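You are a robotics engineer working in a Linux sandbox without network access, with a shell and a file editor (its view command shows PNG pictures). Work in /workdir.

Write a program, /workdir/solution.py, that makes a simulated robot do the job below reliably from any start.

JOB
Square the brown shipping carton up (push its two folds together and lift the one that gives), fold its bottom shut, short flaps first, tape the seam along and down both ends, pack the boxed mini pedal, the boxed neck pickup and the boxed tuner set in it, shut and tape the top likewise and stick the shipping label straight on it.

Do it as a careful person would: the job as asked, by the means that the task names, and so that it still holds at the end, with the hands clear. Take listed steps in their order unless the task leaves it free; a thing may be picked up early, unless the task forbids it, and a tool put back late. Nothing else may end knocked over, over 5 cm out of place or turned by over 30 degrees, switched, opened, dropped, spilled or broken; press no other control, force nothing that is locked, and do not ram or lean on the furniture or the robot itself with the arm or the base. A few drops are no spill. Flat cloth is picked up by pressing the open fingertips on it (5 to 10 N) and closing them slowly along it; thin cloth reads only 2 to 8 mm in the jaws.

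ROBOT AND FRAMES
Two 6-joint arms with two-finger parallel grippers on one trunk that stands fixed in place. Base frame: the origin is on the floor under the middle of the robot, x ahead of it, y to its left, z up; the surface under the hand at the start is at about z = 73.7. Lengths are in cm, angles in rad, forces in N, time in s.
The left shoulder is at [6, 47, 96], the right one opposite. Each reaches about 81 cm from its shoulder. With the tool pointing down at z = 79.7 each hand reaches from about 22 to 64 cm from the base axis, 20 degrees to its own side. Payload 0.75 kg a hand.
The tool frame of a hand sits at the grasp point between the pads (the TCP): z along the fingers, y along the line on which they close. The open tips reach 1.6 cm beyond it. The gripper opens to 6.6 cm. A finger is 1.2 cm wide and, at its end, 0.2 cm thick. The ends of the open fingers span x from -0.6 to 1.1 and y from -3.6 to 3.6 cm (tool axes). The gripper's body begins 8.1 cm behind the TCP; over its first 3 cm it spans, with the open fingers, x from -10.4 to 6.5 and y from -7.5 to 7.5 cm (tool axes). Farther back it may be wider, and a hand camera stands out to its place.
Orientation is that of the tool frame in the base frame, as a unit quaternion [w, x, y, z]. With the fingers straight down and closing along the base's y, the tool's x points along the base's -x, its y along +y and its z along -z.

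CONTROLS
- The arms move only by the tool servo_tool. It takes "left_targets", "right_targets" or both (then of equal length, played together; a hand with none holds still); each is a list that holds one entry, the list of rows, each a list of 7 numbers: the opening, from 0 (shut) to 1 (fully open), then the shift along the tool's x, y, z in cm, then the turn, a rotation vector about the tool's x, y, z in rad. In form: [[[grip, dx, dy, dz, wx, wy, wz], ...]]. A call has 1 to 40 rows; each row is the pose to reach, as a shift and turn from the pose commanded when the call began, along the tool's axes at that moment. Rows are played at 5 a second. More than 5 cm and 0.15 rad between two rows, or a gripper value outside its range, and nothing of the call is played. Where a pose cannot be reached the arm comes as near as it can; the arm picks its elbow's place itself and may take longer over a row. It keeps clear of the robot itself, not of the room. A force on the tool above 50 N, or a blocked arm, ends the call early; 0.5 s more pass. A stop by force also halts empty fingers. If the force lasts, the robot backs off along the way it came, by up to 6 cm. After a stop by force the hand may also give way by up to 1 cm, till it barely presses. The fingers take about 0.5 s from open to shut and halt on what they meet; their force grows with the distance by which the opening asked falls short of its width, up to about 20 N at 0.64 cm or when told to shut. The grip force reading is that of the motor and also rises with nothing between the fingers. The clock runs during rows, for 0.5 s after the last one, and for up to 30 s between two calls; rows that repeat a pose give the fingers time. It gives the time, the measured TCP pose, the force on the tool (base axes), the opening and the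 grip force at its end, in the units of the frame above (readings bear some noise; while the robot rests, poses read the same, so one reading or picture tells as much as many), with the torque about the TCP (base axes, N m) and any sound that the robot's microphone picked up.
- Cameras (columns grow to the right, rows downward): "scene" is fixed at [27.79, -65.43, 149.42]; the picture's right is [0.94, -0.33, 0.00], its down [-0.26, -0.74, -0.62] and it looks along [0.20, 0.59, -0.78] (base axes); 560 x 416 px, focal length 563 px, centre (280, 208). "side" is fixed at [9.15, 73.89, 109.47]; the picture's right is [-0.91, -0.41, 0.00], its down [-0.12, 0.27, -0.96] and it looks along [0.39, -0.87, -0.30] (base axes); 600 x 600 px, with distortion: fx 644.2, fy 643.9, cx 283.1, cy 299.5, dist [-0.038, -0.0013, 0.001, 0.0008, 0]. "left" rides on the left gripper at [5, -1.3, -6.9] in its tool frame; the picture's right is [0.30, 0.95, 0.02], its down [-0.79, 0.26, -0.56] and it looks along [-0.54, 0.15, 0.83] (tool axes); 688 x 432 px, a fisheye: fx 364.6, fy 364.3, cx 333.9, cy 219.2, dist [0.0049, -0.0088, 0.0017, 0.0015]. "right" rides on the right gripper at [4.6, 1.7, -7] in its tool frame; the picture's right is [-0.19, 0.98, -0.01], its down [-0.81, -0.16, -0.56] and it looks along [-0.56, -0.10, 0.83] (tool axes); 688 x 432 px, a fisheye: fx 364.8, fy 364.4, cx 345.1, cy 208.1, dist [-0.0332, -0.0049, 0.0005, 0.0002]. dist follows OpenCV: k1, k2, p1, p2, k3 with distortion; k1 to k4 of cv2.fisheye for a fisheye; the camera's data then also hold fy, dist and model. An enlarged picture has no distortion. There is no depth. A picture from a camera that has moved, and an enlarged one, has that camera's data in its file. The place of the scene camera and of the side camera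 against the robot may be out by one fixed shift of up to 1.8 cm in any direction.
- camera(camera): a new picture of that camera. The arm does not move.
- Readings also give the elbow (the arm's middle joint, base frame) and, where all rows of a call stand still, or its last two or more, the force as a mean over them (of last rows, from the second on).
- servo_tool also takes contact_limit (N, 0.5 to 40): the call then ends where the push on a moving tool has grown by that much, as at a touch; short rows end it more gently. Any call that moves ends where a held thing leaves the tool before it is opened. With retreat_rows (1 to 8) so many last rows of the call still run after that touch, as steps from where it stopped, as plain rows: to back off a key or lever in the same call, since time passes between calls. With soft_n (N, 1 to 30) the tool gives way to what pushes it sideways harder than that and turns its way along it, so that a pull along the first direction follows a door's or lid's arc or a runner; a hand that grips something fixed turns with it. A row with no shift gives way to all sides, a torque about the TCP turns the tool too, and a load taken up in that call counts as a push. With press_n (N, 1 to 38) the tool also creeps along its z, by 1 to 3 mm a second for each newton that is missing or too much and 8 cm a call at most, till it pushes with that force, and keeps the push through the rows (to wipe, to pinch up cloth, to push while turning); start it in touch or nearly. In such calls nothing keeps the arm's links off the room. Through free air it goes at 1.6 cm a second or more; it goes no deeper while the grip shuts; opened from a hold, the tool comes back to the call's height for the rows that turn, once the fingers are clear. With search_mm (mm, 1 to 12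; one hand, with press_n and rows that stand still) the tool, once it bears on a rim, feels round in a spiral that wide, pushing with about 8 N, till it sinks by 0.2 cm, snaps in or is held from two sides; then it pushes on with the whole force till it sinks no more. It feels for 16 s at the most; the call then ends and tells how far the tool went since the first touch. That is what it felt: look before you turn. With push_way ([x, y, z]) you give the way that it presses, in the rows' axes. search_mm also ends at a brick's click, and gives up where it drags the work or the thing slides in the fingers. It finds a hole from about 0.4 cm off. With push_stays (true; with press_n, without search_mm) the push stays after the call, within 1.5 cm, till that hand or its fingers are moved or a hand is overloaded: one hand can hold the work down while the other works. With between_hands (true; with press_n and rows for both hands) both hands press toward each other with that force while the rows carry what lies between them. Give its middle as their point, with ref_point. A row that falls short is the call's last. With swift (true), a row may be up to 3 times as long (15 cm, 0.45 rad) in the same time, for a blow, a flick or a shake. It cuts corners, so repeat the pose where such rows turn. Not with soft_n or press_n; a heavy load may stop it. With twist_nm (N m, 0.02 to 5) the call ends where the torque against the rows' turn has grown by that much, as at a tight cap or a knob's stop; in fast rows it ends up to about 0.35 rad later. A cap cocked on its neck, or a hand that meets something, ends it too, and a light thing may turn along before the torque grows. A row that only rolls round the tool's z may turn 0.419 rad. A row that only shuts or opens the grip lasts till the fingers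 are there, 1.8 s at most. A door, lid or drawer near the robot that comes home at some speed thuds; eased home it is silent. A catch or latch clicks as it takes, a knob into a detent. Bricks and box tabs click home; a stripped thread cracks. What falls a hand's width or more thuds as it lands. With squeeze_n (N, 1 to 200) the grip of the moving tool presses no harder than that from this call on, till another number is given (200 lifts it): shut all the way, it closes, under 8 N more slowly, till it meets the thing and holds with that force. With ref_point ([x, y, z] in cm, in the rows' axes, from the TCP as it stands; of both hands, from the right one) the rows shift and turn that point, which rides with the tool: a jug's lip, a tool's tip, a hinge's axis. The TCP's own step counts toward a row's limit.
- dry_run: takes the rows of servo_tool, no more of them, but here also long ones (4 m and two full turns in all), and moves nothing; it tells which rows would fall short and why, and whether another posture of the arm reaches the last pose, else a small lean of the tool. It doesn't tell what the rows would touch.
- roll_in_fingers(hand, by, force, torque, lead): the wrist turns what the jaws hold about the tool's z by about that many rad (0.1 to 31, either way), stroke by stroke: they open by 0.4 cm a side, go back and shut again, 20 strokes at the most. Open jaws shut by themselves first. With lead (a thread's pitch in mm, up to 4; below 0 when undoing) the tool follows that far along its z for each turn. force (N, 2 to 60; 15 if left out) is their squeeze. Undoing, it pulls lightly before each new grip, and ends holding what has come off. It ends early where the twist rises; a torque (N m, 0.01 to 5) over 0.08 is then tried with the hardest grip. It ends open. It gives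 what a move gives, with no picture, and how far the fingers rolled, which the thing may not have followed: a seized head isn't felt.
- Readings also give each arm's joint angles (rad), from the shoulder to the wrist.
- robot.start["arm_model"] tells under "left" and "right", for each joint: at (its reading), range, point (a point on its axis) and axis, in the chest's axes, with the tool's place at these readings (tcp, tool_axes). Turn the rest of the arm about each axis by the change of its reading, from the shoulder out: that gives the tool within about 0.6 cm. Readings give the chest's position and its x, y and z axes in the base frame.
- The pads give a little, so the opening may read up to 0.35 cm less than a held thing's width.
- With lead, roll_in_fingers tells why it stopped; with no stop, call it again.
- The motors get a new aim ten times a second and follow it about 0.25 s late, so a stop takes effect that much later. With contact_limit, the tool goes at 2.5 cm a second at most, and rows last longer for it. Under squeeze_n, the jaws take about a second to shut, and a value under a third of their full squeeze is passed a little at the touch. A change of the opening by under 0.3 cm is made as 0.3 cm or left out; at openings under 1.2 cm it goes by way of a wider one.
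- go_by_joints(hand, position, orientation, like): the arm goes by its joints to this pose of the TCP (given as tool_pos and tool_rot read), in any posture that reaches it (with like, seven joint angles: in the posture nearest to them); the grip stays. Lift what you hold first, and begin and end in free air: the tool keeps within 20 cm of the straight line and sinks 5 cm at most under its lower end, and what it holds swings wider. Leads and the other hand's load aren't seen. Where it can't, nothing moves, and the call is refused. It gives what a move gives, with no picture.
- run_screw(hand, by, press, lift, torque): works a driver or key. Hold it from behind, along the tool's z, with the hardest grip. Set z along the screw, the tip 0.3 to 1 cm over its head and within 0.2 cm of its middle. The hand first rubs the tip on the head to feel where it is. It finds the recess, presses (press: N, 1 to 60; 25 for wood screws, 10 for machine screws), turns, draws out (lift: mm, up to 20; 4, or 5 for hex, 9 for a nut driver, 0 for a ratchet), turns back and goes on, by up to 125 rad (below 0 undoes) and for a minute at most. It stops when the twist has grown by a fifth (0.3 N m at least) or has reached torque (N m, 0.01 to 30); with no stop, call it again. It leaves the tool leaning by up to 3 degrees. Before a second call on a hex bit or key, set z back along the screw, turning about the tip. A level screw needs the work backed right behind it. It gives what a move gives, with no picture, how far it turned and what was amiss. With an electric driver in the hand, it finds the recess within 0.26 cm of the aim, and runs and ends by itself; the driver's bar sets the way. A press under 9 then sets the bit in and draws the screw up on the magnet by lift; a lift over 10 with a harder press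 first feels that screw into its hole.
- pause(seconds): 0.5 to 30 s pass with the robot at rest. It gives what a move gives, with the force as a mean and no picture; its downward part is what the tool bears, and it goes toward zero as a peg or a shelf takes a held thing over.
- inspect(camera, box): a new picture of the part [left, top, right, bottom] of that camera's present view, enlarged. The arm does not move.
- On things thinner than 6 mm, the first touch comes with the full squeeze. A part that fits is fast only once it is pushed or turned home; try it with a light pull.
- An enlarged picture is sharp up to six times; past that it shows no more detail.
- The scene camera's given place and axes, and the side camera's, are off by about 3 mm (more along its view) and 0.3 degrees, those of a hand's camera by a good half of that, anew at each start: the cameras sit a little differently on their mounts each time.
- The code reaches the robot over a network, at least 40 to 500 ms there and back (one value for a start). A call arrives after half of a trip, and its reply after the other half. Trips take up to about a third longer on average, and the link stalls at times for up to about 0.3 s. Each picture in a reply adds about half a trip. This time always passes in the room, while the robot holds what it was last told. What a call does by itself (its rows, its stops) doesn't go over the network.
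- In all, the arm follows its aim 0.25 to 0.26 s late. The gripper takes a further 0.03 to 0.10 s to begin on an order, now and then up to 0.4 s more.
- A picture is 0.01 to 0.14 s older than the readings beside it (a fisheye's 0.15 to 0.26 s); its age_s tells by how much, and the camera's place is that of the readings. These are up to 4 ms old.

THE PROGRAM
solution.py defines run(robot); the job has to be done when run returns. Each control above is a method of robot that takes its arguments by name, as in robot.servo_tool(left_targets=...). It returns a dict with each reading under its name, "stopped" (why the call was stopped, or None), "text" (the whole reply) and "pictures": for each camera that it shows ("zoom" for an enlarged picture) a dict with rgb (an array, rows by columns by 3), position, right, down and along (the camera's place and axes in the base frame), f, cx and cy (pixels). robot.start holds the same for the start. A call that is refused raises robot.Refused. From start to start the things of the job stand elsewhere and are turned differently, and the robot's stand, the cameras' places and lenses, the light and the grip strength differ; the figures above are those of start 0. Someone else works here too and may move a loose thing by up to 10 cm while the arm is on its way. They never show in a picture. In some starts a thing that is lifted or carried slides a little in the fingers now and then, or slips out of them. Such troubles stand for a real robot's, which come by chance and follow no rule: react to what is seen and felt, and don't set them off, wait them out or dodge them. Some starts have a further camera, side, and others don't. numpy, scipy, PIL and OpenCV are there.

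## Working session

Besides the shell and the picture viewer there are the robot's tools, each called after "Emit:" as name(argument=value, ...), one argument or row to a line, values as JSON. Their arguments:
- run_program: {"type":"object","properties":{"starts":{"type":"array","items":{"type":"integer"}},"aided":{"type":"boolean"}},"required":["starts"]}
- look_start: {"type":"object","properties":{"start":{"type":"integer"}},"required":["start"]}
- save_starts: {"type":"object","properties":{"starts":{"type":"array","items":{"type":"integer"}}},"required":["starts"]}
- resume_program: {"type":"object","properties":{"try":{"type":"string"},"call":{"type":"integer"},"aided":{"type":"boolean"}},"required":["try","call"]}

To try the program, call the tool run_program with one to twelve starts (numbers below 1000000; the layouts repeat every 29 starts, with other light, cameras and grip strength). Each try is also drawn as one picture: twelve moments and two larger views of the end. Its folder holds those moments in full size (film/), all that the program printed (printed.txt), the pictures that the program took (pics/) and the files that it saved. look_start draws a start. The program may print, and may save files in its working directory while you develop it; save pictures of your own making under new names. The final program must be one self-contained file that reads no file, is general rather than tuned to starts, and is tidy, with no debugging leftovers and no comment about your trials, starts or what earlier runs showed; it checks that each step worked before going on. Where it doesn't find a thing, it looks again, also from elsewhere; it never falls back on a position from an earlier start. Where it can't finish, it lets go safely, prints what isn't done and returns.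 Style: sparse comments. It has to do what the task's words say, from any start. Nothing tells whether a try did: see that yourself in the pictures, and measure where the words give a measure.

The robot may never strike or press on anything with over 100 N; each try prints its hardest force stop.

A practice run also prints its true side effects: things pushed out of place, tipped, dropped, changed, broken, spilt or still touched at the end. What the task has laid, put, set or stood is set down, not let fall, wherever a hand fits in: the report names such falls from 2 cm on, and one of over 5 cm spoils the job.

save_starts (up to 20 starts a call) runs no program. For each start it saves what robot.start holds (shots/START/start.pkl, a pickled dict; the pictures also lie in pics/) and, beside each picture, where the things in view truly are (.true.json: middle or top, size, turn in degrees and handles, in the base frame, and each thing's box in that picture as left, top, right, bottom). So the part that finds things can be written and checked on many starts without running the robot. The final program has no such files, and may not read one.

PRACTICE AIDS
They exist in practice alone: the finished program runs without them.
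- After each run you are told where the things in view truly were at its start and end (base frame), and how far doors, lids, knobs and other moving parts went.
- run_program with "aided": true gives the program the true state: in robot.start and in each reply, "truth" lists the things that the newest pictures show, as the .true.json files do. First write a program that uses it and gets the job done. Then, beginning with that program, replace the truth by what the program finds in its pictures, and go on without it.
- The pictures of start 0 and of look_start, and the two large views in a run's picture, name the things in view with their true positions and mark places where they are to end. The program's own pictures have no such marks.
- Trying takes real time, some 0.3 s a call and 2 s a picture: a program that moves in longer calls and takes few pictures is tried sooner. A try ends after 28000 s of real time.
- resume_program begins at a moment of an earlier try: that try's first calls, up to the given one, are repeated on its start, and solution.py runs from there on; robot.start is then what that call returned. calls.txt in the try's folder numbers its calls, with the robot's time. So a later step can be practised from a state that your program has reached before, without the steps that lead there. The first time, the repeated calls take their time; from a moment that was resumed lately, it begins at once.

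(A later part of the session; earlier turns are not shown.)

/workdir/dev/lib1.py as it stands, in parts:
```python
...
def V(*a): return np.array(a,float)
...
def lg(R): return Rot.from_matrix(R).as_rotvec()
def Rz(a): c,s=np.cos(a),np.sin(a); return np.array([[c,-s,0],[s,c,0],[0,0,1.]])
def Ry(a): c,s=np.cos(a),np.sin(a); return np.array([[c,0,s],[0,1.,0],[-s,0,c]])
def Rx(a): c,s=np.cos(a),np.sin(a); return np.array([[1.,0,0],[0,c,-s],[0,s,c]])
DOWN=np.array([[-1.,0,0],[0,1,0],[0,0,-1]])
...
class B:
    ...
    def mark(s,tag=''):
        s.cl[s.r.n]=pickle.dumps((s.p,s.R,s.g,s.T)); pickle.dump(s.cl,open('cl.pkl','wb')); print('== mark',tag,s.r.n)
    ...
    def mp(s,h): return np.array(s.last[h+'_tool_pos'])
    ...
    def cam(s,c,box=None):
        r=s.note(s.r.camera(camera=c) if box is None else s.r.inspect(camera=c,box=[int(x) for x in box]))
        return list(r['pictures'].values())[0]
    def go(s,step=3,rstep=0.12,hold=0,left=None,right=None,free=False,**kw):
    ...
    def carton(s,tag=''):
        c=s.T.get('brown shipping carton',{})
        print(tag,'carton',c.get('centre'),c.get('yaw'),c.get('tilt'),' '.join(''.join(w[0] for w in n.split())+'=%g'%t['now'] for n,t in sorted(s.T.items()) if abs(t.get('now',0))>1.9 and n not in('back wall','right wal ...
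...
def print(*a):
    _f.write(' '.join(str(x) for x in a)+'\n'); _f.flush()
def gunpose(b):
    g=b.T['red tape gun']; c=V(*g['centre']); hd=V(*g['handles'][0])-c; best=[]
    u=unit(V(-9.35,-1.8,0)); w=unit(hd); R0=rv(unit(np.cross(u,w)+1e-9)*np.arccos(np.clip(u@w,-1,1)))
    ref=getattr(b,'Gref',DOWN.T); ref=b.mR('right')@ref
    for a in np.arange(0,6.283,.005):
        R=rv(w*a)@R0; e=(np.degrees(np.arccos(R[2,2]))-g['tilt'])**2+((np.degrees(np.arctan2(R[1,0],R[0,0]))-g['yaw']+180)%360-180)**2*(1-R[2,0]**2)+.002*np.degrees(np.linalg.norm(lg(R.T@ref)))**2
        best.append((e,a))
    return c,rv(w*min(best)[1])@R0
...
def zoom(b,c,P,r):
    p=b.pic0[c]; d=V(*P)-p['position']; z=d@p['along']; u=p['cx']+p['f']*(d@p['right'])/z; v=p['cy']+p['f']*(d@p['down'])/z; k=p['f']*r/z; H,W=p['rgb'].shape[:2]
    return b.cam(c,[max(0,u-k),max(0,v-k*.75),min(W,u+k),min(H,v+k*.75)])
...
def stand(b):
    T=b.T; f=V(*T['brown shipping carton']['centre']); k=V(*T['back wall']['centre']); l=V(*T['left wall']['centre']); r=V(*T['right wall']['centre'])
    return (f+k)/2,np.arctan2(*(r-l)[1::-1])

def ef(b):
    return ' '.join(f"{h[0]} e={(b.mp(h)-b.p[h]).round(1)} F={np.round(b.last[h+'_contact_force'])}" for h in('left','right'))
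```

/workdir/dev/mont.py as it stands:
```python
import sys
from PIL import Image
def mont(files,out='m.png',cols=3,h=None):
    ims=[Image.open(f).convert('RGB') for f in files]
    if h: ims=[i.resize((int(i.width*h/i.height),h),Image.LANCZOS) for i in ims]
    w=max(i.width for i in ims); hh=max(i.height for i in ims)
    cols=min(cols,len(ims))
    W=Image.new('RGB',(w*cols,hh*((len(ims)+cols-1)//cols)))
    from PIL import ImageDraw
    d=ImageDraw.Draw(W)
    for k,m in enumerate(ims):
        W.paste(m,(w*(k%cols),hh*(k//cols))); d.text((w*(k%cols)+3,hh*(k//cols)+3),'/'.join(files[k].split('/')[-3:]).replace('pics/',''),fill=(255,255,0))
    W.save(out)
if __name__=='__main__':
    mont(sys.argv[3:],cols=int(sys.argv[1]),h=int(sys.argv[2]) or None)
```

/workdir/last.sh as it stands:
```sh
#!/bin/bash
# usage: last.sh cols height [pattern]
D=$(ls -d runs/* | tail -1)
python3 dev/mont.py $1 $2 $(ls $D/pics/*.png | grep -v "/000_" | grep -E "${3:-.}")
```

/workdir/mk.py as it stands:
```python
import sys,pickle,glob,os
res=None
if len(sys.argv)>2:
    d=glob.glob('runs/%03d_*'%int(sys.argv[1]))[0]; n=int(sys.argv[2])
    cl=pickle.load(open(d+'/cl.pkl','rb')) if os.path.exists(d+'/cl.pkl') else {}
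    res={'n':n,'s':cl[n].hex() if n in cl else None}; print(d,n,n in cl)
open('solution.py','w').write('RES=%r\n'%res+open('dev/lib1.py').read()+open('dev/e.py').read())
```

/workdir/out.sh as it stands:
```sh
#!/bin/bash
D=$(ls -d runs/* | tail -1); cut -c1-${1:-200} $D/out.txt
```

Emit:
resume_program(
  try="026_start2",
  call=130,
  aided=true,
)

```text
start 2: the program ran to its end; ended at 200 s after 21 calls; force stops 0; side effects: ship box back bottom is still touched; ship box front bottom is still touched; ship gun is still touched; picture: runs/027_start2/film.png
truly, at the start (base frame, cm): brown shipping carton middle [42.6, -10.9, 73.9], turned -100.0 degrees; boxed mini pedal middle [33.5, 19.7, 75.9], turned -99.0 degrees; brown shipping carton inside top [38.2, -10.1, 82.6], turned -100.0 degrees; boxed neck pickup middle [50.5, 23.7, 75.6], turned 85.0 degrees; boxed tuner set middle [41.8, 20.6, 75.7], turned 70.0 degrees; shipping label middle [61.8, 20.1, 81.3], turned -74.0 degrees; brown shipping carton left bottom flap middle [34.3, -5.8, 74.6], turned to 0.0 degrees (shut 90.0, open 0.0); brown shipping carton front bottom flap middle [33.3, -9.2, 73.9], turned to 0.0 degrees (shut 90.0, open 0.0); brown shipping carton left wall middle [43.2, -7.4, 74.6], turned to 2.0 degrees (shut 90.0, open 0.0); brown shipping carton back bottom flap middle [30.3, -25.9, 74.9], turned to 0.0 degrees (shut 90.0, open 0.0); brown shipping carton right bottom flap middle [30.0, -29.4, 74.2], turned to -0.0 degrees (shut 90.0, open 0.0); brown shipping carton back wall middle [39.5, -27.6, 74.9], turned to 178.0 degrees (shut 90.0, open 0.0); brown shipping carton left top flap middle [52.0, -9.1, 74.6], turned to 0.0 degrees (shut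 90.0, open 0.0); brown shipping carton front top flap middle [51.8, -12.6, 73.9], turned to 0.0 degrees (shut 90.0, open 0.0); power lead middle [42.6, 35.1, 74.0]; brown shipping carton right wall middle [38.9, -31.1, 74.2], turned to 2.0 degrees (shut 90.0, open 0.0)
truly, at the end (base frame, cm): brown shipping carton middle [35.8, -15.2, 87.4], turned 2.0 degrees; boxed mini pedal middle [33.5, 19.7, 75.9], turned -99.0 degrees; brown shipping carton inside top [35.5, -6.5, 91.9], turned 2.0 degrees; boxed neck pickup middle [50.5, 23.7, 75.6], turned 85.0 degrees; boxed tuner set middle [41.4, 20.9, 75.7], turned 69.0 degrees; shipping label middle [61.8, 20.1, 81.3], turned -74.0 degrees; brown shipping carton back bottom flap middle [35.6, -2.1, 92.8], turned to 86.0 degrees (shut 90.0, open 0.0); brown shipping carton left bottom flap middle [27.8, -6.9, 92.1], turned to 90.0 degrees (shut 90.0, open 0.0); brown shipping carton front bottom flap middle [35.7, -10.9, 92.5], turned to 90.3 degrees (shut 90.0, open 0.0); red tape gun middle [53.4, -6.0, 107.8], turned 18.0 degrees; brown shipping carton back wall middle [35.4, 2.2, 87.4], turned to 91.1 degrees (shut 90.0, open 0.0); brown shipping carton right bottom flap middle [43.5, -6.1, 92.1], turned to 90.0 degrees (shut 90.0, open 0.0); brown shipping carton left wall middle [23.4, -7.0, 87.4], turned to 88.9 degrees (shut 90.0, open 0.0); brown shipping carton right wall middle [47.8, -6.0, 87.4], turned to 88.9 degrees (shut 90.0, open 0.0); brown shipping carton back top flap middle [35.4, 2.0, 78.0], turned to 2.7 degrees (shut 90.0, open 0.0); brown shipping carton left top flap middle [23.4, -7.0, 78.4], turned to 0.0 degrees (shut 90.0, open 0.0)
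truly, parts that move: brown shipping carton left bottom flap turns from 90 (shut) to 0 (open) degrees: 0 at the start, 0 to 90 on the way, 90 at the end; brown shipping carton front bottom flap turns from 90 (shut) to 0 (open) degrees: 0 at the start, 0 to 90.3 on the way, 90.3 at the end; brown shipping carton left wall turns from 90 (shut) to 0 (open) degrees: 2 at the start, 2 to 89.3 on the way, 88.9 at the end; brown shipping carton back bottom flap turns from 90 (shut) to 0 (open) degrees: 0 at the start, 0 to 86 on the way, 86 at the end; brown shipping carton right bottom flap turns from 90 (shut) to 0 (open) degrees: -0 at the start, -0 to 90 on the way, 90 at the end; brown shipping carton back wall turns from 90 (shut) to 0 (open) degrees: 178 at the start, 90.7 to 178 on the way, 91.1 at the end; brown shipping carton left top flap turns from 90 (shut) to 0 (open) degrees: 0 at the start, 0 to 0 on the way, 0 at the end; brown shipping carton front top flap turns from 90 (shut) to 0 (open) degrees: 0 at the start, -0.6 to 4.7 on the way, 0.9 at the end
```

```bash
cd /workdir && ./out.sh 230; ./last.sh 2 480 "side|zoom|right" ; ls runs/027*/pics | grep png
```

```text
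p carton [36.2, -15.1, 87.4] 2.0 90 bbf=85.3 btf=3.9 fbf=90.3 lbf=90 lw=89.1 rbf=87.8
l e=[1.6 0.1 0.9] F=[  8. -11.  13.] r e=[ 0.5 -0.1 -2.3] F=[19.  4. -4.]
(16, 0, -5) roller [16.37  0.71 -6.1 ] rot [-1. -1. -4.] C [36.  -6.4] l e=[1.6 0.1 0.9] F=[  7. -11.  12.] r e=[ 0.4 -0.  -3.5] F=[  5.   2. -11.]
(16, 0, -5) roller [16.17 -0.18 -3.61] rot [ 0. -1.  1.] C [36.  -6.4] l e=[1.6 0.1 0.9] F=[  8. -11.  13.] r e=[ 0.2 -0.1 -2. ] F=[-11.  -5.  -8.]
(16, 0, -5) roller [16.57 -0.18 -4.96] rot [ 0. -1.  1.] C [35.95 -6.4 ] l e=[1.6 0.1 0.9] F=[  6. -11.  13.] r e=[ 0.4 -0.2 -1.9] F=[14.  6. -1.]
(13.6, 0, -5) roller [13.51  0.22 -5.79] rot [-0.  1. -0.] C [35.95 -6.4 ] l e=[1.6 0.1 0.9] F=[  6. -10.  12.] r e=[ 0.5  0.2 -2.8] F=[21.  9. -5.]
in roller [13.67  0.1  -5.85] rot [-0. -1. -2.] C [35.95 -6.4 ] l e=[1.6 0.1 0.9] F=[  6. -10.  13.] r e=[ 0.8 -0.2 -2.8] F=[22. 10. -5.]
in roller [13.51 -0.2  -5.75] rot [-0. -1. -2.] C [35.7 -6.5] l e=[1.3 0.  0.9] F=[  5. -10.  12.] r e=[ 1.1 -0.4 -2.7] F=[23. 10. -4.]
in roller [13.39 -0.47 -5.75] rot [-0. -2. -2.] C [35.7 -6.5] l e=[1.3 0.  0.9] F=[ 5. -9. 12.] r e=[ 1.3 -0.8 -2.7] F=[23. 10. -5.]
== mark  142
up roller [13.44 -0.67 -5.45] rot [-0. -2.  0.] C [35.65 -6.5 ] l e=[1.2 0.  0.9] F=[  5. -10.  12.] r e=[ 1.3 -0.8 -3.3] F=[  6.   1. -12.]
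up roller [13.58 -0.71 -4.36] rot [-0. -3.  1.] C [35.65 -6.5 ] l e=[1.2 0.  0.9] F=[  5. -10.  13.] r e=[ 1.4 -0.8 -3.3] F=[  6.   1. -10.]
up roller [13.49 -0.45 -3.3 ] rot [-0. -2. -2.] C [35.65 -6.5 ] l e=[1.2 0.  0.9] F=[ 5. -9. 12.] r e=[ 1.4 -0.7 -3.2] F=[  7.   1. -12.]
up roller [13.49 -0.45 -2.3 ] rot [-0. -2. -2.] C [35.65 -6.5 ] l e=[1.2 0.  0.9] F=[ 6. -9. 13.] r e=[ 1.4 -0.7 -3.2] F=[  5.   2. -12.]
up roller [13.55 -0.58 -1.4 ] rot [-0. -2.  0.] C [35.6 -6.5] l e=[1.2 0.  0.9] F=[  6. -10.  13.] r e=[ 1.4 -0.6 -3.2] F=[  4.   1. -10.]
up roller [13.4  -0.32 -0.15] rot [ 0. -1. -3.] C [35.6 -6.5] l e=[1.2 0.  0.9] F=[  6. -10.  12.] r e=[ 1.4 -0.6 -3. ] F=[  4.   2. -10.]
up roller [12.97  0.06  0.99] rot [ 0. -1. -3.] C [35.6 -6.5] l e=[1.2 0.  0.9] F=[  5. -10.  12.] r e=[ 1.1 -0.3 -2.9] F=[ -0.  -1. -10.]
p carton [35.8, -15.2, 87.4] 2.0 90 bbf=86 btf=2.7 fbf=90.3 lbf=90 lw=88.9 rbf=87.8
== mark  151
['brown shipping carton', 'boxed mini pedal', 'inside', 'boxed neck pickup', 'boxed tuner set', 'shipping label', 'left bottom flap', 'front bottom flap', 'left wall', 'back bottom flap', 'right bottom flap', 'back wall', 'left to
168_left.png
169_scene.png
170_side.png
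171_left.png
180_side.png
189_zoom.png
190_right.png
```

View /workdir/m.png

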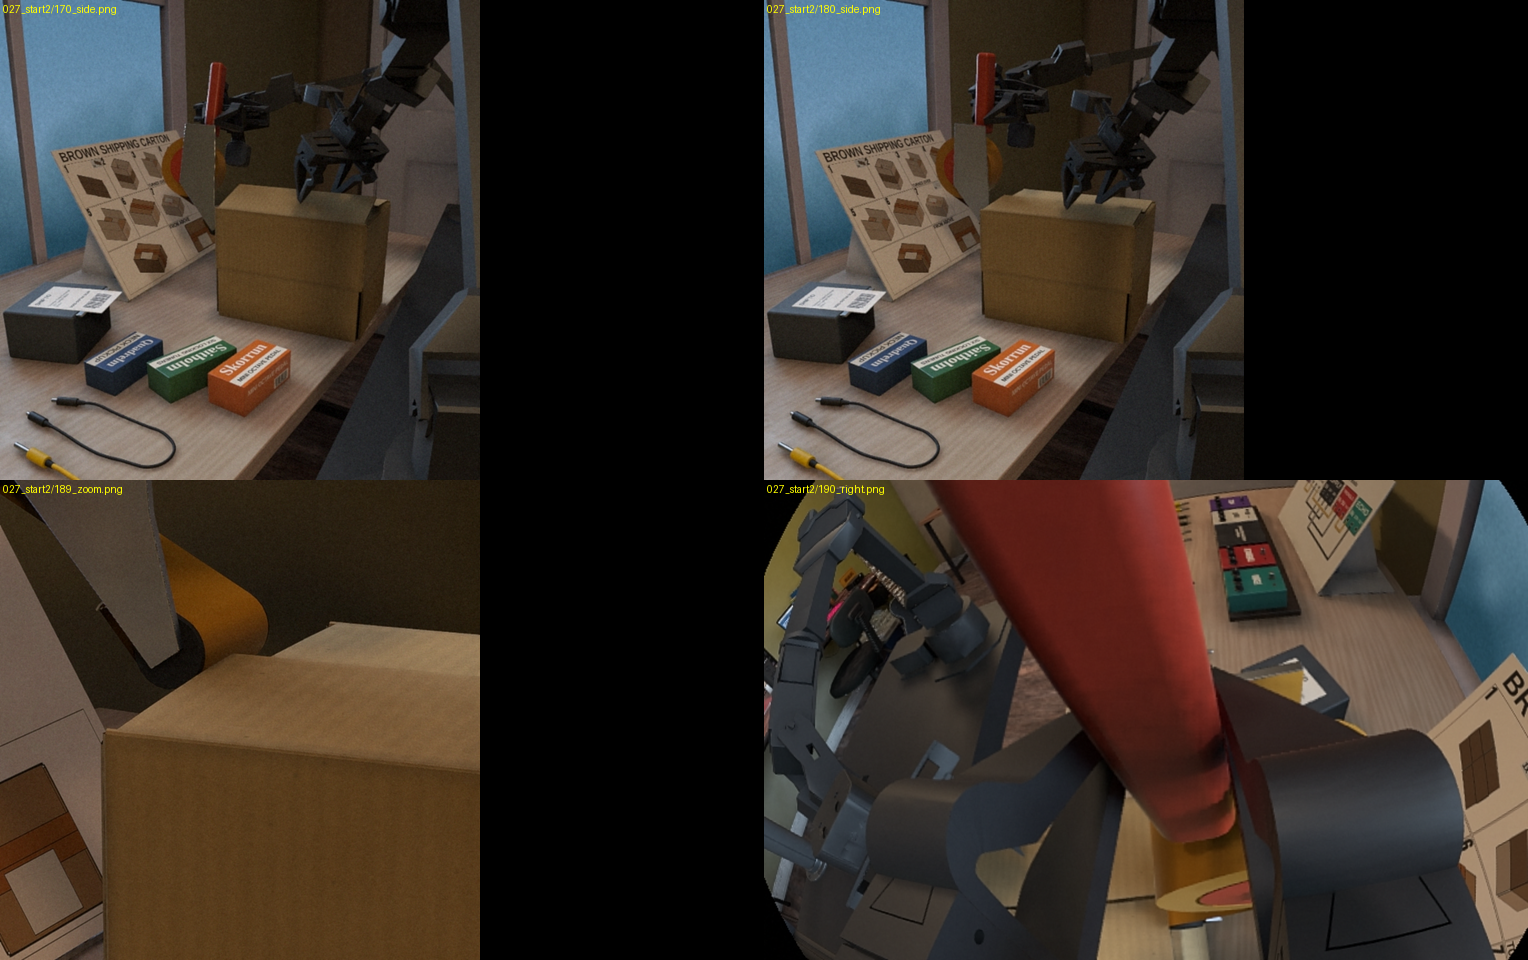

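```bash
cd /workdir && cat >> dev/lib1.py <<'EOF'
HG=np.array([[0,0,-1.],[1,0,0],[0,-1,0]]).T
def cf(b,z=73.7+18.95):
    C,a=stand(b); C[2]=z; return C,Rz(a)
def roller(b,*p,n=1,step=1.5,lean=None):
    for i in range(n):
        C,A=cf(b); c,G=gunpose(b); r=c+G@V(14.1,-5,0)
        D=np.eye(3) if lean is None else A@Ry(-lean)@HG@G.T
        b.go(right=(C+A@V(*p)+D@(b.p['right']-r),D@b.R['right']),step=step,rstep=.06); rep(b,p)
def rep(b,tag):
    C,A=cf(b); c,G=gunpose(b); print(tag,'roller',(A.T@(c+G@V(14.1,-5,0)-C)).round(1),'rot',np.degrees(lg(A.T@G@HG.T)).round(),'C',C[:2].round(1),ef(b))
EOF
cat > dev/e.py <<'EOF'
def run(robot):
    b=B(robot); z0=73.7; tip=V(.25,0,1.6); b.pic0={c:b.cam(c) for c in('scene','side')}; b.cam('left')
    for i in range(7):
        b.go(right=(b.p['right']+V(-1,0,.3 if i==0 else -.2),),step=.5); rep(b,'on')
    b.carton('p'); C,A=cf(b); zoom(b,'side',C+V(9,0,0),8); b.cam('right'); b.cam('left'); b.mark()
    print([k for k in b.T if 'flap' not in k and 'wall' not in k])
EOF
python3 mk.py 27 151
```

```text
runs/027_start2 151 True
```

Emit:
resume_program(
  try="027_start2",
  call=151,
  aided=true,
)

```text
start 2: the program ran to its end; ended at 210 s after 13 calls; force stops 0; side effects: ship box back bottom is still touched; ship box front bottom is still touched; ship gun is still touched; picture: runs/028_start2/film.png
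truly, at the start (base frame, cm): brown shipping carton middle [42.6, -10.9, 73.9], turned -100.0 degrees; boxed mini pedal middle [33.5, 19.7, 75.9], turned -99.0 degrees; brown shipping carton inside top [38.2, -10.1, 82.6], turned -100.0 degrees; boxed neck pickup middle [50.5, 23.7, 75.6], turned 85.0 degrees; boxed tuner set middle [41.8, 20.6, 75.7], turned 70.0 degrees; shipping label middle [61.8, 20.1, 81.3], turned -74.0 degrees; brown shipping carton left bottom flap middle [34.3, -5.8, 74.6], turned to 0.0 degrees (shut 90.0, open 0.0); brown shipping carton front bottom flap middle [33.3, -9.2, 73.9], turned to 0.0 degrees (shut 90.0, open 0.0); brown shipping carton left wall middle [43.2, -7.4, 74.6], turned to 2.0 degrees (shut 90.0, open 0.0); brown shipping carton back bottom flap middle [30.3, -25.9, 74.9], turned to 0.0 degrees (shut 90.0, open 0.0); brown shipping carton right bottom flap middle [30.0, -29.4, 74.2], turned to -0.0 degrees (shut 90.0, open 0.0); brown shipping carton back wall middle [39.5, -27.6, 74.9], turned to 178.0 degrees (shut 90.0, open 0.0); brown shipping carton left top flap middle [52.0, -9.1, 74.6], turned to 0.0 degrees (shut 90.0, open 0.0); brown shipping carton front top flap middle [51.8, -12.6, 73.9], turned to 0.0 degrees (shut 90.0, open 0.0); power lead middle [42.6, 35.1, 74.0]; brown shipping carton right wall middle [38.9, -31.1, 74.2], turned to 2.0 degrees (shut 90.0, open 0.0)
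truly, at the end (base frame, cm): brown shipping carton middle [35.8, -15.2, 87.4], turned 2.0 degrees; boxed mini pedal middle [33.5, 19.7, 75.9], turned -99.0 degrees; brown shipping carton inside top [35.5, -6.5, 91.9], turned 2.0 degrees; boxed neck pickup middle [50.5, 23.7, 75.6], turned 85.0 degrees; boxed tuner set middle [41.4, 20.9, 75.7], turned 69.0 degrees; shipping label middle [61.8, 20.1, 81.3], turned -74.0 degrees; brown shipping carton back bottom flap middle [35.6, -2.2, 92.6], turned to 88.3 degrees (shut 90.0, open 0.0); brown shipping carton left bottom flap middle [27.8, -6.9, 92.1], turned to 90.0 degrees (shut 90.0, open 0.0); brown shipping carton front bottom flap middle [35.7, -10.9, 92.4], turned to 90.3 degrees (shut 90.0, open 0.0); red tape gun middle [45.9, -5.7, 108.3], turned 52.0 degrees; brown shipping carton back wall middle [35.4, 2.1, 87.4], turned to 91.1 degrees (shut 90.0, open 0.0); brown shipping carton right bottom flap middle [43.5, -6.1, 92.1], turned to 90.0 degrees (shut 90.0, open 0.0); brown shipping carton left wall middle [23.4, -7.0, 87.4], turned to 88.9 degrees (shut 90.0, open 0.0); brown shipping carton right wall middle [47.8, -6.0, 87.4], turned to 88.9 degrees (shut 90.0, open 0.0); brown shipping carton back top flap middle [35.4, 2.0, 78.0], turned to 2.5 degrees (shut 90.0, open 0.0); brown shipping carton left top flap middle [23.4, -7.0, 78.4], turned to 0.0 degrees (shut 90.0, open 0.0)
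truly, parts that move: brown shipping carton left bottom flap turns from 90 (shut) to 0 (open) degrees: 0 at the start, 0 to 90 on the way, 90 at the end; brown shipping carton front bottom flap turns from 90 (shut) to 0 (open) degrees: 0 at the start, 0 to 90.3 on the way, 90.3 at the end; brown shipping carton left wall turns from 90 (shut) to 0 (open) degrees: 2 at the start, 2 to 89.1 on the way, 88.9 at the end; brown shipping carton back bottom flap turns from 90 (shut) to 0 (open) degrees: 0 at the start, 0 to 88.3 on the way, 88.3 at the end; brown shipping carton right bottom flap turns from 90 (shut) to 0 (open) degrees: -0 at the start, -0 to 90 on the way, 90 at the end; brown shipping carton back wall turns from 90 (shut) to 0 (open) degrees: 178 at the start, 90.9 to 178 on the way, 91.1 at the end; brown shipping carton left top flap turns from 90 (shut) to 0 (open) degrees: 0 at the start, 0 to 0 on the way, 0 at the end; brown shipping carton front top flap turns from 90 (shut) to 0 (open) degrees: 0 at the start, 0 to 4 on the way, 0.9 at the end
```

```bash
cd /workdir && ./out.sh 230; D=$(ls -d runs/* | tail -1); python3 dev/mont.py 3 430 $(ls $D/pics/*.png | tail -3)
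```

```text
on roller [11.9 -0.1  1.8] rot [ 0. -1.  0.] C [35.6 -6.5] l e=[1.2 0.  0.8] F=[ 6. -8. 12.] r e=[ 1.  -0.2 -2.3] F=[20.  8.  1.]
on roller [10.7  0.9  1.7] rot [ 1. -1. -4.] C [35.6 -6.5] l e=[1.2 0.1 0.8] F=[ 6. -9. 12.] r e=[ 0.8  0.2 -2.2] F=[19. 10.  0.]
on roller [9.5 0.6 1.7] rot [ 1. -0. -3.] C [35.6 -6.5] l e=[1.2 0.1 0.8] F=[ 6. -8. 11.] r e=[ 0.9  0.  -2.1] F=[19. 10.  0.]
on roller [8.4 0.4 1.7] rot [ 1. -0.  0.] C [35.6 -6.5] l e=[1.2 0.1 0.8] F=[ 5. -8. 12.] r e=[ 0.8 -0.  -2. ] F=[17.  8.  0.]
on roller [7.5 0.6 1.6] rot [ 1. -1. -1.] C [35.6 -6.5] l e=[1.2 0.1 0.8] F=[ 5. -8. 12.] r e=[ 0.7  0.  -1.8] F=[16.  8.  1.]
on roller [6.4 0.7 1.6] rot [ 1. -1. -1.] C [35.6 -6.5] l e=[1.2 0.1 0.8] F=[ 5. -8. 12.] r e=[ 0.7 -0.  -1.7] F=[17.  8.  1.]
on roller [5.5 0.5 1.5] rot [ 1. -1.  2.] C [35.6 -6.6] l e=[1.2 0.1 0.8] F=[ 5. -6. 11.] r e=[ 0.8 -0.  -1.6] F=[15.  8.  1.]
p carton [35.8, -15.2, 87.4] 2.0 90 bbf=88.3 btf=2.5 fbf=90.3 lbf=90 lw=88.9 rbf=90
== mark  164
['brown shipping carton', 'boxed mini pedal', 'inside', 'boxed neck pickup', 'boxed tuner set', 'shipping label', 'power lead', 'red tape gun', 'label feeder']
```

View /workdir/m.png

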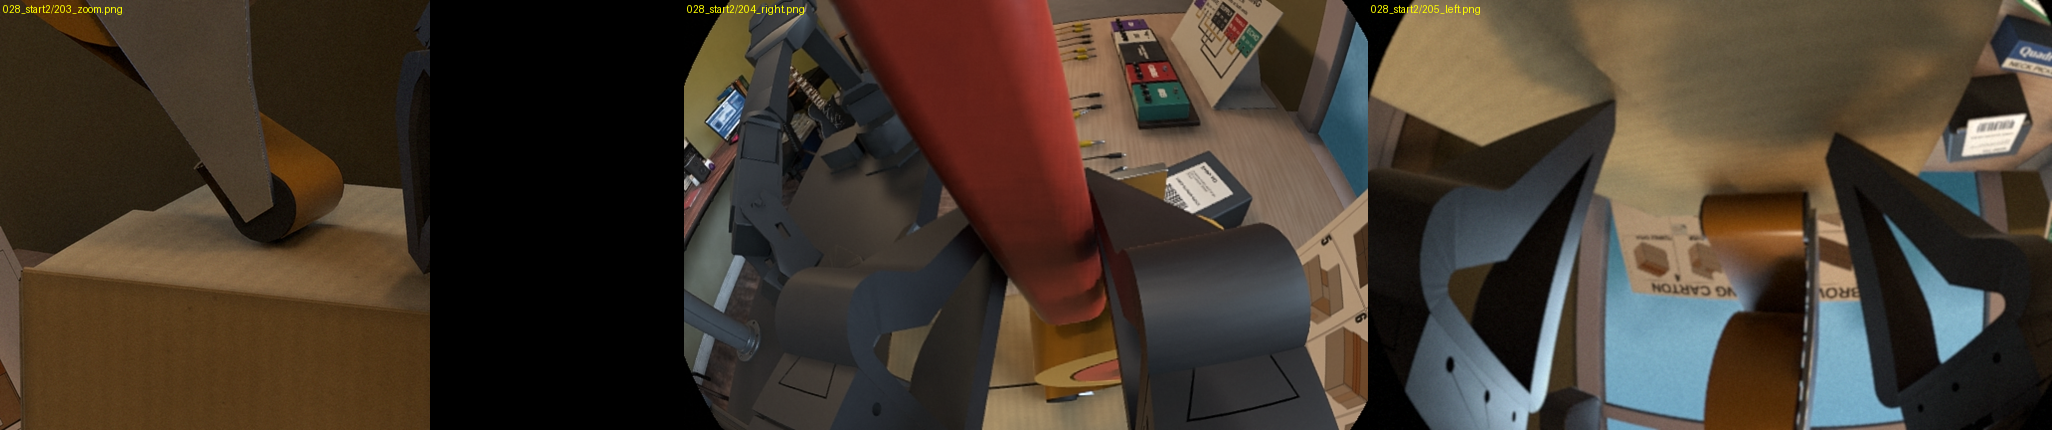

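```bash
cd /workdir && cat > dev/e.py <<'EOF'
def run(robot):
    b=B(robot); z0=73.7; tip=V(.25,0,1.6); b.pic0={c:b.cam(c) for c in('side',)}; b.cam('left')
    b.go(right=(b.p['right']+V(-1.5,0,.3),),step=.5); rep(b,'on')
    for i in range(4):
        b.go(right=(b.p['right']+V(0,0,-.8),),step=.5); rep(b,'dn')
    for i in range(7):
        b.go(right=(b.p['right']+V(-1,0,-.1),),step=.5); rep(b,'on')
    b.carton('p'); C,A=cf(b); zoom(b,'side',C+V(9,0,0),8); b.mark()
    for i in range(5):
        b.go(right=(b.p['right']+V(1,0,-.2),),step=.5); rep(b,'back')
    zoom(b,'side',C+V(9,0,0),8)
    b.go(right=(b.p['right']+V(0,0,8),),step=1); rep(b,'up')
    zoom(b,'side',C+V(9,0,3),8)
EOF
python3 mk.py 27 151
```

```text
runs/027_start2 151 True
```

Emit:
resume_program(
  try="027_start2",
  call=151,
  aided=true,
)

```text
start 2: the program ran to its end; ended at 224 s after 23 calls; force stops 0; side effects: ship box front bottom is still touched; ship gun is still touched; picture: runs/029_start2/film.png
truly, at the start (base frame, cm): brown shipping carton middle [42.6, -10.9, 73.9], turned -100.0 degrees; boxed mini pedal middle [33.5, 19.7, 75.9], turned -99.0 degrees; brown shipping carton inside top [38.2, -10.1, 82.6], turned -100.0 degrees; boxed neck pickup middle [50.5, 23.7, 75.6], turned 85.0 degrees; boxed tuner set middle [41.8, 20.6, 75.7], turned 70.0 degrees; shipping label middle [61.8, 20.1, 81.3], turned -74.0 degrees; brown shipping carton left bottom flap middle [34.3, -5.8, 74.6], turned to 0.0 degrees (shut 90.0, open 0.0); brown shipping carton front bottom flap middle [33.3, -9.2, 73.9], turned to 0.0 degrees (shut 90.0, open 0.0); brown shipping carton left wall middle [43.2, -7.4, 74.6], turned to 2.0 degrees (shut 90.0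, open 0.0); brown shipping carton back bottom flap middle [30.3, -25.9, 74.9], turned to 0.0 degrees (shut 90.0, open 0.0); brown shipping carton right bottom flap middle [30.0, -29.4, 74.2], turned to -0.0 degrees (shut 90.0, open 0.0); brown shipping carton back wall middle [39.5, -27.6, 74.9], turned to 178.0 degrees (shut 90.0, open 0.0); brown shipping carton left top flap middle [52.0, -9.1, 74.6], turned to 0.0 degrees (shut 90.0, open 0.0); brown shipping carton front top flap middle [51.8, -12.6, 73.9], turned to 0.0 degrees (shut 90.0, open 0.0); power lead middle [42.6, 35.1, 74.0]; brown shipping carton right wall middle [38.9, -31.1, 74.2], turned to 2.0 degrees (shut 90.0, open 0.0)
truly, at the end (base frame, cm): brown shipping carton middle [35.8, -15.2, 87.4], turned 2.0 degrees; boxed mini pedal middle [33.5, 19.7, 75.9], turned -99.0 degrees; brown shipping carton inside top [35.5, -6.6, 91.9], turned 2.0 degrees; boxed neck pickup middle [50.5, 23.7, 75.6], turned 85.0 degrees; boxed tuner set middle [41.4, 20.9, 75.7], turned 69.0 degrees; shipping label middle [61.8, 20.1, 81.3], turned -74.0 degrees; brown shipping carton back bottom flap middle [35.6, -2.2, 92.4], turned to 90.3 degrees (shut 90.0, open 0.0); brown shipping carton left bottom flap middle [27.8, -7.0, 92.1], turned to 90.4 degrees (shut 90.0, open 0.0); brown shipping carton front bottom flap middle [35.6, -10.9, 92.4], turned to 90.3 degrees (shut 90.0, open 0.0); red tape gun middle [48.8, -6.2, 113.2], turned -109.0 degrees; brown shipping carton back wall middle [35.4, 2.1, 87.4], turned to 91.1 degrees (shut 90.0, open 0.0); brown shipping carton right bottom flap middle [43.5, -6.1, 92.0], turned to 90.4 degrees (shut 90.0, open 0.0); brown shipping carton left wall middle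 [23.4, -7.1, 87.4], turned to 88.9 degrees (shut 90.0, open 0.0); brown shipping carton right wall middle [47.8, -6.0, 87.4], turned to 88.9 degrees (shut 90.0, open 0.0); brown shipping carton back top flap middle [35.4, 1.9, 78.0], turned to 2.3 degrees (shut 90.0, open 0.0); brown shipping carton left top flap middle [23.4, -7.1, 78.4], turned to 0.0 degrees (shut 90.0, open 0.0)
truly, parts that move: brown shipping carton left bottom flap turns from 90 (shut) to 0 (open) degrees: 0 at the start, 0 to 90.4 on the way, 90.4 at the end; brown shipping carton front bottom flap turns from 90 (shut) to 0 (open) degrees: 0 at the start, 0 to 90.3 on the way, 90.3 at the end; brown shipping carton left wall turns from 90 (shut) to 0 (open) degrees: 2 at the start, 2 to 88.9 on the way, 88.9 at the end; brown shipping carton back bottom flap turns from 90 (shut) to 0 (open) degrees: 0 at the start, 0 to 90.3 on the way, 90.3 at the end; brown shipping carton right bottom flap turns from 90 (shut) to 0 (open) degrees: -0 at the start, -0 to 90.4 on the way, 90.4 at the end; brown shipping carton back wall turns from 90 (shut) to 0 (open) degrees: 178 at the start, 91.1 to 178 on the way, 91.1 at the end; brown shipping carton left top flap turns from 90 (shut) to 0 (open) degrees: 0 at the start, 0 to 0 on the way, 0 at the end; brown shipping carton front top flap turns from 90 (shut) to 0 (open) degrees: 0 at the start, 0 to 0 on the way, 0 at the end
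```

```bash
cd /workdir && ./out.sh 230; D=$(ls -d runs/* | tail -1); python3 dev/mont.py 3 500 $(ls $D/pics/*.png | tail -3)
```

```text
on roller [10.9  0.2  1.8] rot [ 0. -0.  0.] C [35.6 -6.5] l e=[1.2 0.1 0.8] F=[ 5. -8. 12.] r e=[ 0.8  0.1 -2.4] F=[21.  9.  0.]
dn roller [10.9  0.8  1.5] rot [ 1. -0. -3.] C [35.6 -6.6] l e=[1.2 0.1 0.8] F=[ 6. -8. 11.] r e=[ 0.7  0.1 -1.8] F=[19.  8.  1.]
  ! ['heard: rip']
dn roller [10.7  0.4  1.2] rot [ 1. -0.  2.] C [35.6 -6.6] l e=[1.2 0.1 0.8] F=[ 5. -8. 12.] r e=[ 0.6  0.1 -1.3] F=[17.  8.  4.]
dn roller [10.7  0.7  1.3] rot [ 2. -0.  1.] C [35.6 -6.6] l e=[1.2 0.1 0.8] F=[ 4. -8. 10.] r e=[ 0.6  0.  -0.5] F=[16.  8.  6.]
dn roller [10.7  0.7  1.3] rot [ 2. -1.  0.] C [35.6 -6.6] l e=[1.2 0.1 0.8] F=[ 4. -8. 11.] r e=[ 0.4 -0.2  0.2] F=[12.  6. 10.]
on roller [10.   0.6  1.2] rot [ 2. -1. -0.] C [35.6 -6.6] l e=[1.2 0.1 0.8] F=[ 5. -7. 11.] r e=[ 0.6 -0.3  0.3] F=[14.  6.  9.]
  ! ['heard: rip']
on roller [9.1 0.6 1.2] rot [ 2. -1. -0.] C [35.6 -6.6] l e=[1.2 0.1 0.8] F=[ 4. -7. 12.] r e=[ 0.7 -0.5  0.4] F=[14.  6.  9.]
on roller [7.9 0.5 1.2] rot [ 2. -1. -0.] C [35.6 -6.6] l e=[1.2 0.1 0.8] F=[ 4. -7. 11.] r e=[ 0.6 -0.5  0.5] F=[12.  6.  8.]
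  ! ['heard: rip']
on roller [7.2 0.8 1.3] rot [ 2. -2. -1.] C [35.6 -6.6] l e=[1.2 0.1 0.8] F=[ 4. -7. 11.] r e=[ 0.6 -0.4  0.6] F=[11.  5.  9.]
on roller [6.3 1.  1.3] rot [ 3. -2. -2.] C [35.6 -6.6] l e=[1.2 0.1 0.8] F=[ 5. -7. 11.] r e=[ 0.7 -0.4  0.7] F=[10.  5. 10.]
  ! ['heard: rip']
on roller [5.3 1.2 1.3] rot [ 3. -2. -4.] C [35.6 -6.6] l e=[1.2 0.1 0.8] F=[ 5. -8. 11.] r e=[ 0.7 -0.4  0.8] F=[11.  4. 10.]
on roller [4.2 1.2 1.3] rot [ 3. -2. -1.] C [35.6 -6.6] l e=[1.2 0.1 0.8] F=[ 5. -8. 12.] r e=[ 0.7 -0.3  0.8] F=[10.  4. 10.]
p carton [35.8, -15.2, 87.4] 2.0 90 bbf=89.9 btf=2.4 fbf=90.3 lbf=90.3 lw=88.9 rbf=90.4
== mark  166
back roller [4.1 0.7 1.3] rot [ 2. -1.  3.] C [35.6 -6.6] l e=[1.2 0.1 0.8] F=[ 5. -7. 11.] r e=[-0.  -0.2  1. ] F=[-8. -5.  5.]
back roller [4.2 1.5 1.3] rot [ 2.  1. -5.] C [35.6 -6.6] l e=[1.2 0.1 0.8] F=[ 4. -7. 11.] r e=[-0.4  0.   1.1] F=[-9. -4.  4.]
back roller [4.2 1.4 1.2] rot [ 1.  3. -4.] C [35.6 -6.6] l e=[1.2 0.1 0.8] F=[ 5. -7. 10.] r e=[-0.7  0.4  1.1] F=[-10.  -4.   3.]
back roller [4.6 1.1 1.3] rot [ 0.  4. -3.] C [35.6 -6.6] l e=[1.2 0.1 0.8] F=[ 5. -8. 11.] r e=[-0.9  0.4  1.2] F=[-10.  -4.   6.]
back roller [5.5 1.1 1.2] rot [ 0.  5. -3.] C [35.6 -6.6] l e=[1.2 0.1 0.8] F=[ 5. -8. 11.] r e=[-0.8  0.4  1.4] F=[-10.  -4.   6.]
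  ! ['heard: rip']
up roller [ 7.6 -1.2  6.7] rot [-4.  2. -0.] C [35.6 -6.6] l e=[1.2 0.1 0.8] F=[ 5. -7. 11.] r e=[ 0.  -0.1 -0.9] F=[-15.  -8. -11.]
```

View /workdir/m.png

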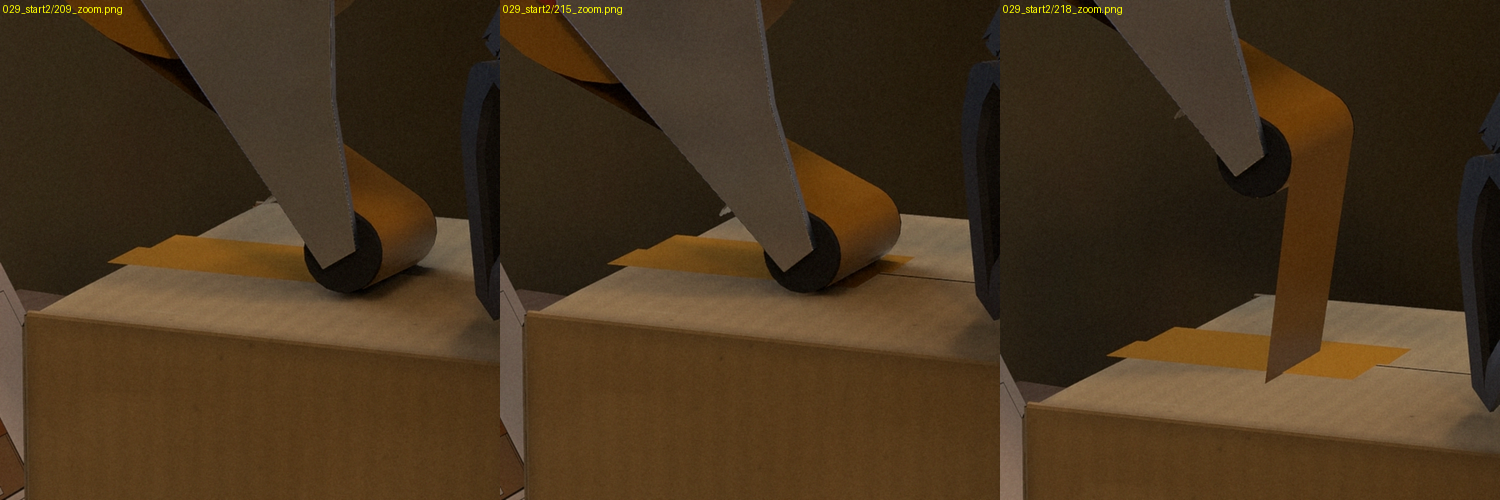

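```bash
cd /workdir && cat > dev/e.py <<'EOF'
def run(robot):
    b=B(robot); z0=73.7; tip=V(.25,0,1.6); b.pic0={c:b.cam(c) for c in('side',)}; b.cam('left')
    def heard(): return 'rip' in b.last['text']
    for i in range(2):
        b.go(left=(b.p['left']+V(0,0,-.2),Rx(-.08)@b.R['left']),step=1); b.carton('p'); print(ef(b))
    if heard(): return
    for i in range(3):
        b.go(right=(b.p['right']+V(-.7,0,0),),left=(b.p['left']+V(.6,0,-.1),),step=1); rep(b,'in')
        if heard(): return
    for i in range(8):
        c,G=gunpose(b); r=c+G@V(14.1,-5,0); D=Ry(.14); m=b.mp('right')
        b.go(right=(b.p['right']+D@(m-r)-(m-r),D@b.R['right']),step=1,rstep=.05); rep(b,'lean')
        if heard(): return
EOF
python3 mk.py 27 142
```

```text
runs/027_start2 142 True
```

Emit:
resume_program(
  try="027_start2",
  call=142,
  aided=true,
)

```text
start 2: the program ran to its end; ended at 199 s after 8 calls; force stops 0; side effects: ship box back bottom is still touched; ship box front bottom is still touched; ship gun is still touched; picture: runs/030_start2/film.png
truly, at the start (base frame, cm): brown shipping carton middle [42.6, -10.9, 73.9], turned -100.0 degrees; boxed mini pedal middle [33.5, 19.7, 75.9], turned -99.0 degrees; brown shipping carton inside top [38.2, -10.1, 82.6], turned -100.0 degrees; boxed neck pickup middle [50.5, 23.7, 75.6], turned 85.0 degrees; boxed tuner set middle [41.8, 20.6, 75.7], turned 70.0 degrees; shipping label middle [61.8, 20.1, 81.3], turned -74.0 degrees; brown shipping carton left bottom flap middle [34.3, -5.8, 74.6], turned to 0.0 degrees (shut 90.0, open 0.0); brown shipping carton front bottom flap middle [33.3, -9.2, 73.9], turned to 0.0 degrees (shut 90.0, open 0.0); brown shipping carton left wall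 middle [43.2, -7.4, 74.6], turned to 2.0 degrees (shut 90.0, open 0.0); brown shipping carton back bottom flap middle [30.3, -25.9, 74.9], turned to 0.0 degrees (shut 90.0, open 0.0); brown shipping carton right bottom flap middle [30.0, -29.4, 74.2], turned to -0.0 degrees (shut 90.0, open 0.0); brown shipping carton back wall middle [39.5, -27.6, 74.9], turned to 178.0 degrees (shut 90.0, open 0.0); brown shipping carton left top flap middle [52.0, -9.1, 74.6], turned to 0.0 degrees (shut 90.0, open 0.0); brown shipping carton front top flap middle [51.8, -12.6, 73.9], turned to 0.0 degrees (shut 90.0, open 0.0); power lead middle [42.6, 35.1, 74.0]; brown shipping carton right wall middle [38.9, -31.1, 74.2], turned to 2.0 degrees (shut 90.0, open 0.0)
truly, at the end (base frame, cm): brown shipping carton middle [35.4, -16.3, 87.4], turned 2.0 degrees; boxed mini pedal middle [33.5, 19.7, 75.9], turned -99.0 degrees; brown shipping carton inside top [35.1, -7.6, 91.8], turned 2.0 degrees; boxed neck pickup middle [50.5, 23.7, 75.6], turned 85.0 degrees; boxed tuner set middle [41.4, 20.9, 75.7], turned 69.0 degrees; shipping label middle [61.8, 20.1, 81.3], turned -74.0 degrees; brown shipping carton back bottom flap middle [35.4, -3.2, 92.4], turned to 90.3 degrees (shut 90.0, open 0.0); brown shipping carton left bottom flap middle [27.4, -8.0, 92.1], turned to 90.0 degrees (shut 90.0, open 0.0); brown shipping carton front bottom flap middle [35.2, -12.0, 92.8], turned to 84.9 degrees (shut 90.0, open 0.0); red tape gun middle [53.9, -6.9, 102.3], turned 76.0 degrees; brown shipping carton back wall middle [35.2, 1.1, 87.4], turned to 91.6 degrees (shut 90.0, open 0.0); brown shipping carton right bottom flap middle [43.2, -7.2, 92.1], turned to 90.0 degrees (shut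 90.0, open 0.0); brown shipping carton left wall middle [23.1, -8.0, 87.4], turned to 88.4 degrees (shut 90.0, open 0.0); brown shipping carton right wall middle [47.5, -7.1, 87.4], turned to 88.4 degrees (shut 90.0, open 0.0); brown shipping carton back top flap middle [35.2, 1.4, 78.0], turned to -3.9 degrees (shut 90.0, open 0.0); brown shipping carton left top flap middle [23.1, -8.0, 78.4], turned to 0.0 degrees (shut 90.0, open 0.0)
truly, parts that move: brown shipping carton left bottom flap turns from 90 (shut) to 0 (open) degrees: 0 at the start, 0 to 90 on the way, 90 at the end; brown shipping carton front bottom flap turns from 90 (shut) to 0 (open) degrees: 0 at the start, 0 to 90.3 on the way, 84.9 at the end; brown shipping carton left wall turns from 90 (shut) to 0 (open) degrees: 2 at the start, 2 to 89.1 on the way, 88.4 at the end; brown shipping carton back bottom flap turns from 90 (shut) to 0 (open) degrees: 0 at the start, 0 to 90.3 on the way, 90.3 at the end; brown shipping carton right bottom flap turns from 90 (shut) to 0 (open) degrees: -0 at the start, -0 to 90 on the way, 90 at the end; brown shipping carton back wall turns from 90 (shut) to 0 (open) degrees: 178 at the start, 90.9 to 178 on the way, 91.6 at the end; brown shipping carton left top flap turns from 90 (shut) to 0 (open) degrees: 0 at the start, 0 to 0 on the way, 0 at the end; brown shipping carton front top flap turns from 90 (shut) to 0 (open) degrees: 0 at the start, 0 to 5.9 on the way, 5.9 at the end
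```

```bash
cd /workdir && ./out.sh 230
```

```text
p carton [35.5, -15.5, 87.4] 2.0 90 bbf=90.3 fbf=89.5 lbf=90 lw=88.7 rbf=87.8
l e=[ 0.9 -0.1  1. ] F=[ 4. -8. 14.] r e=[ 1.2 -0.7 -2.8] F=[22.  8. -4.]
p carton [35.4, -15.6, 87.4] 2.0 90 bbf=90.3 fbf=85.7 ftf=2.2 lbf=90 lw=88.6 rbf=87.8
l e=[ 0.9 -0.1  1.5] F=[ 3. -7. 16.] r e=[ 1.2 -0.7 -2.8] F=[22.  8. -6.]
in roller [13.5  0.1 -5.7] rot [-0. -3. -5.] C [35.3 -7.1] l e=[ 0.3 -0.1  1.6] F=[-4.  8. 16.] r e=[ 1.6 -1.  -2.6] F=[23.  8. -4.]
in roller [13.5  0.  -5.7] rot [-0. -4. -5.] C [35.3 -7.3] l e=[-0.3 -0.3  1.7] F=[-6. 10. 17.] r e=[ 1.9 -1.2 -2.5] F=[22.  8. -4.]
in roller [13.4  0.1 -5.6] rot [ 1. -5. -5.] C [35.3 -7.5] l e=[-0.9 -0.5  1.8] F=[-8. 11. 19.] r e=[ 2.1 -1.6 -2.4] F=[23.  7. -4.]
  ! ['heard: rip']
lean roller [13.6  0.3 -4.5] rot [ 1. -0. -1.] C [35.3 -7.6] l e=[-0.9 -0.6  1.8] F=[-7. 11. 18.] r e=[ 1.1 -1.2 -0.9] F=[-10.  -7.  -5.]
```

```bash
cd /workdir && cat >> dev/lib1.py <<'EOF'
def gmove(b,d,lean=0,tag='',step=.7,**kw):
    c,G=gunpose(b); r=c+G@V(14.1,-5,0); C,A=cf(b); D=A@Ry(-lean)@A.T; m=b.mp('right')
    b.go(right=(b.p['right']+D@(m-r)-(m-r)+A@V(*d),D@b.R['right']),step=step,rstep=.05,**kw); rep(b,tag)
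def rpos(b):
    C,A=cf(b); c,G=gunpose(b); return A.T@(c+G@V(14.1,-5,0)-C)
EOF
cat > dev/e.py <<'EOF'
def run(robot):
    b=B(robot); z0=73.7; tip=V(.25,0,1.6); b.pic0={c:b.cam(c) for c in('side','scene')}; b.cam('left')
    b.go(left=(b.p['left']+V(0,0,-.3),Rx(-.07)@b.R['left']),step=1); b.carton('p')
    gmove(b,(0,0,-1),-.2,'lean')
    for i in range(4):
        if 'rip' in b.last['text']: break
        gmove(b,(-.7,0,0),0,'in')
    for i in range(9):
        gmove(b,(0,0,1),0,'up')
        if rpos(b)[2]>.3: break
    gmove(b,(-2,0,-.5),.1,'over'); gmove(b,(-1,0,-1.5),.1,'over')
    for i in range(3): gmove(b,(-2,-.5*rpos(b)[1],-.2),0,'on')
    b.carton('p'); b.mark()
    C,A=cf(b); R=A@Rz(-1.3)@Ry(-.9)@DOWN
    b.go(left=[(b.p['left']+V(0,0,4),),(C+A@V(3,7,4)-R@tip,R,1),(C+A@V(3,7,-.7)-R@tip,R,1)],step=1.5); b.carton('left moved')
    for i in range(10):
        gmove(b,(-2,-.5*rpos(b)[1],0),.15 if i<7 else 0,'on')
        if rpos(b)[0]<-10: break
    b.cam('side'); b.cam('scene'); b.mark()
EOF
python3 mk.py 27 142
```

```text
runs/027_start2 142 True
```

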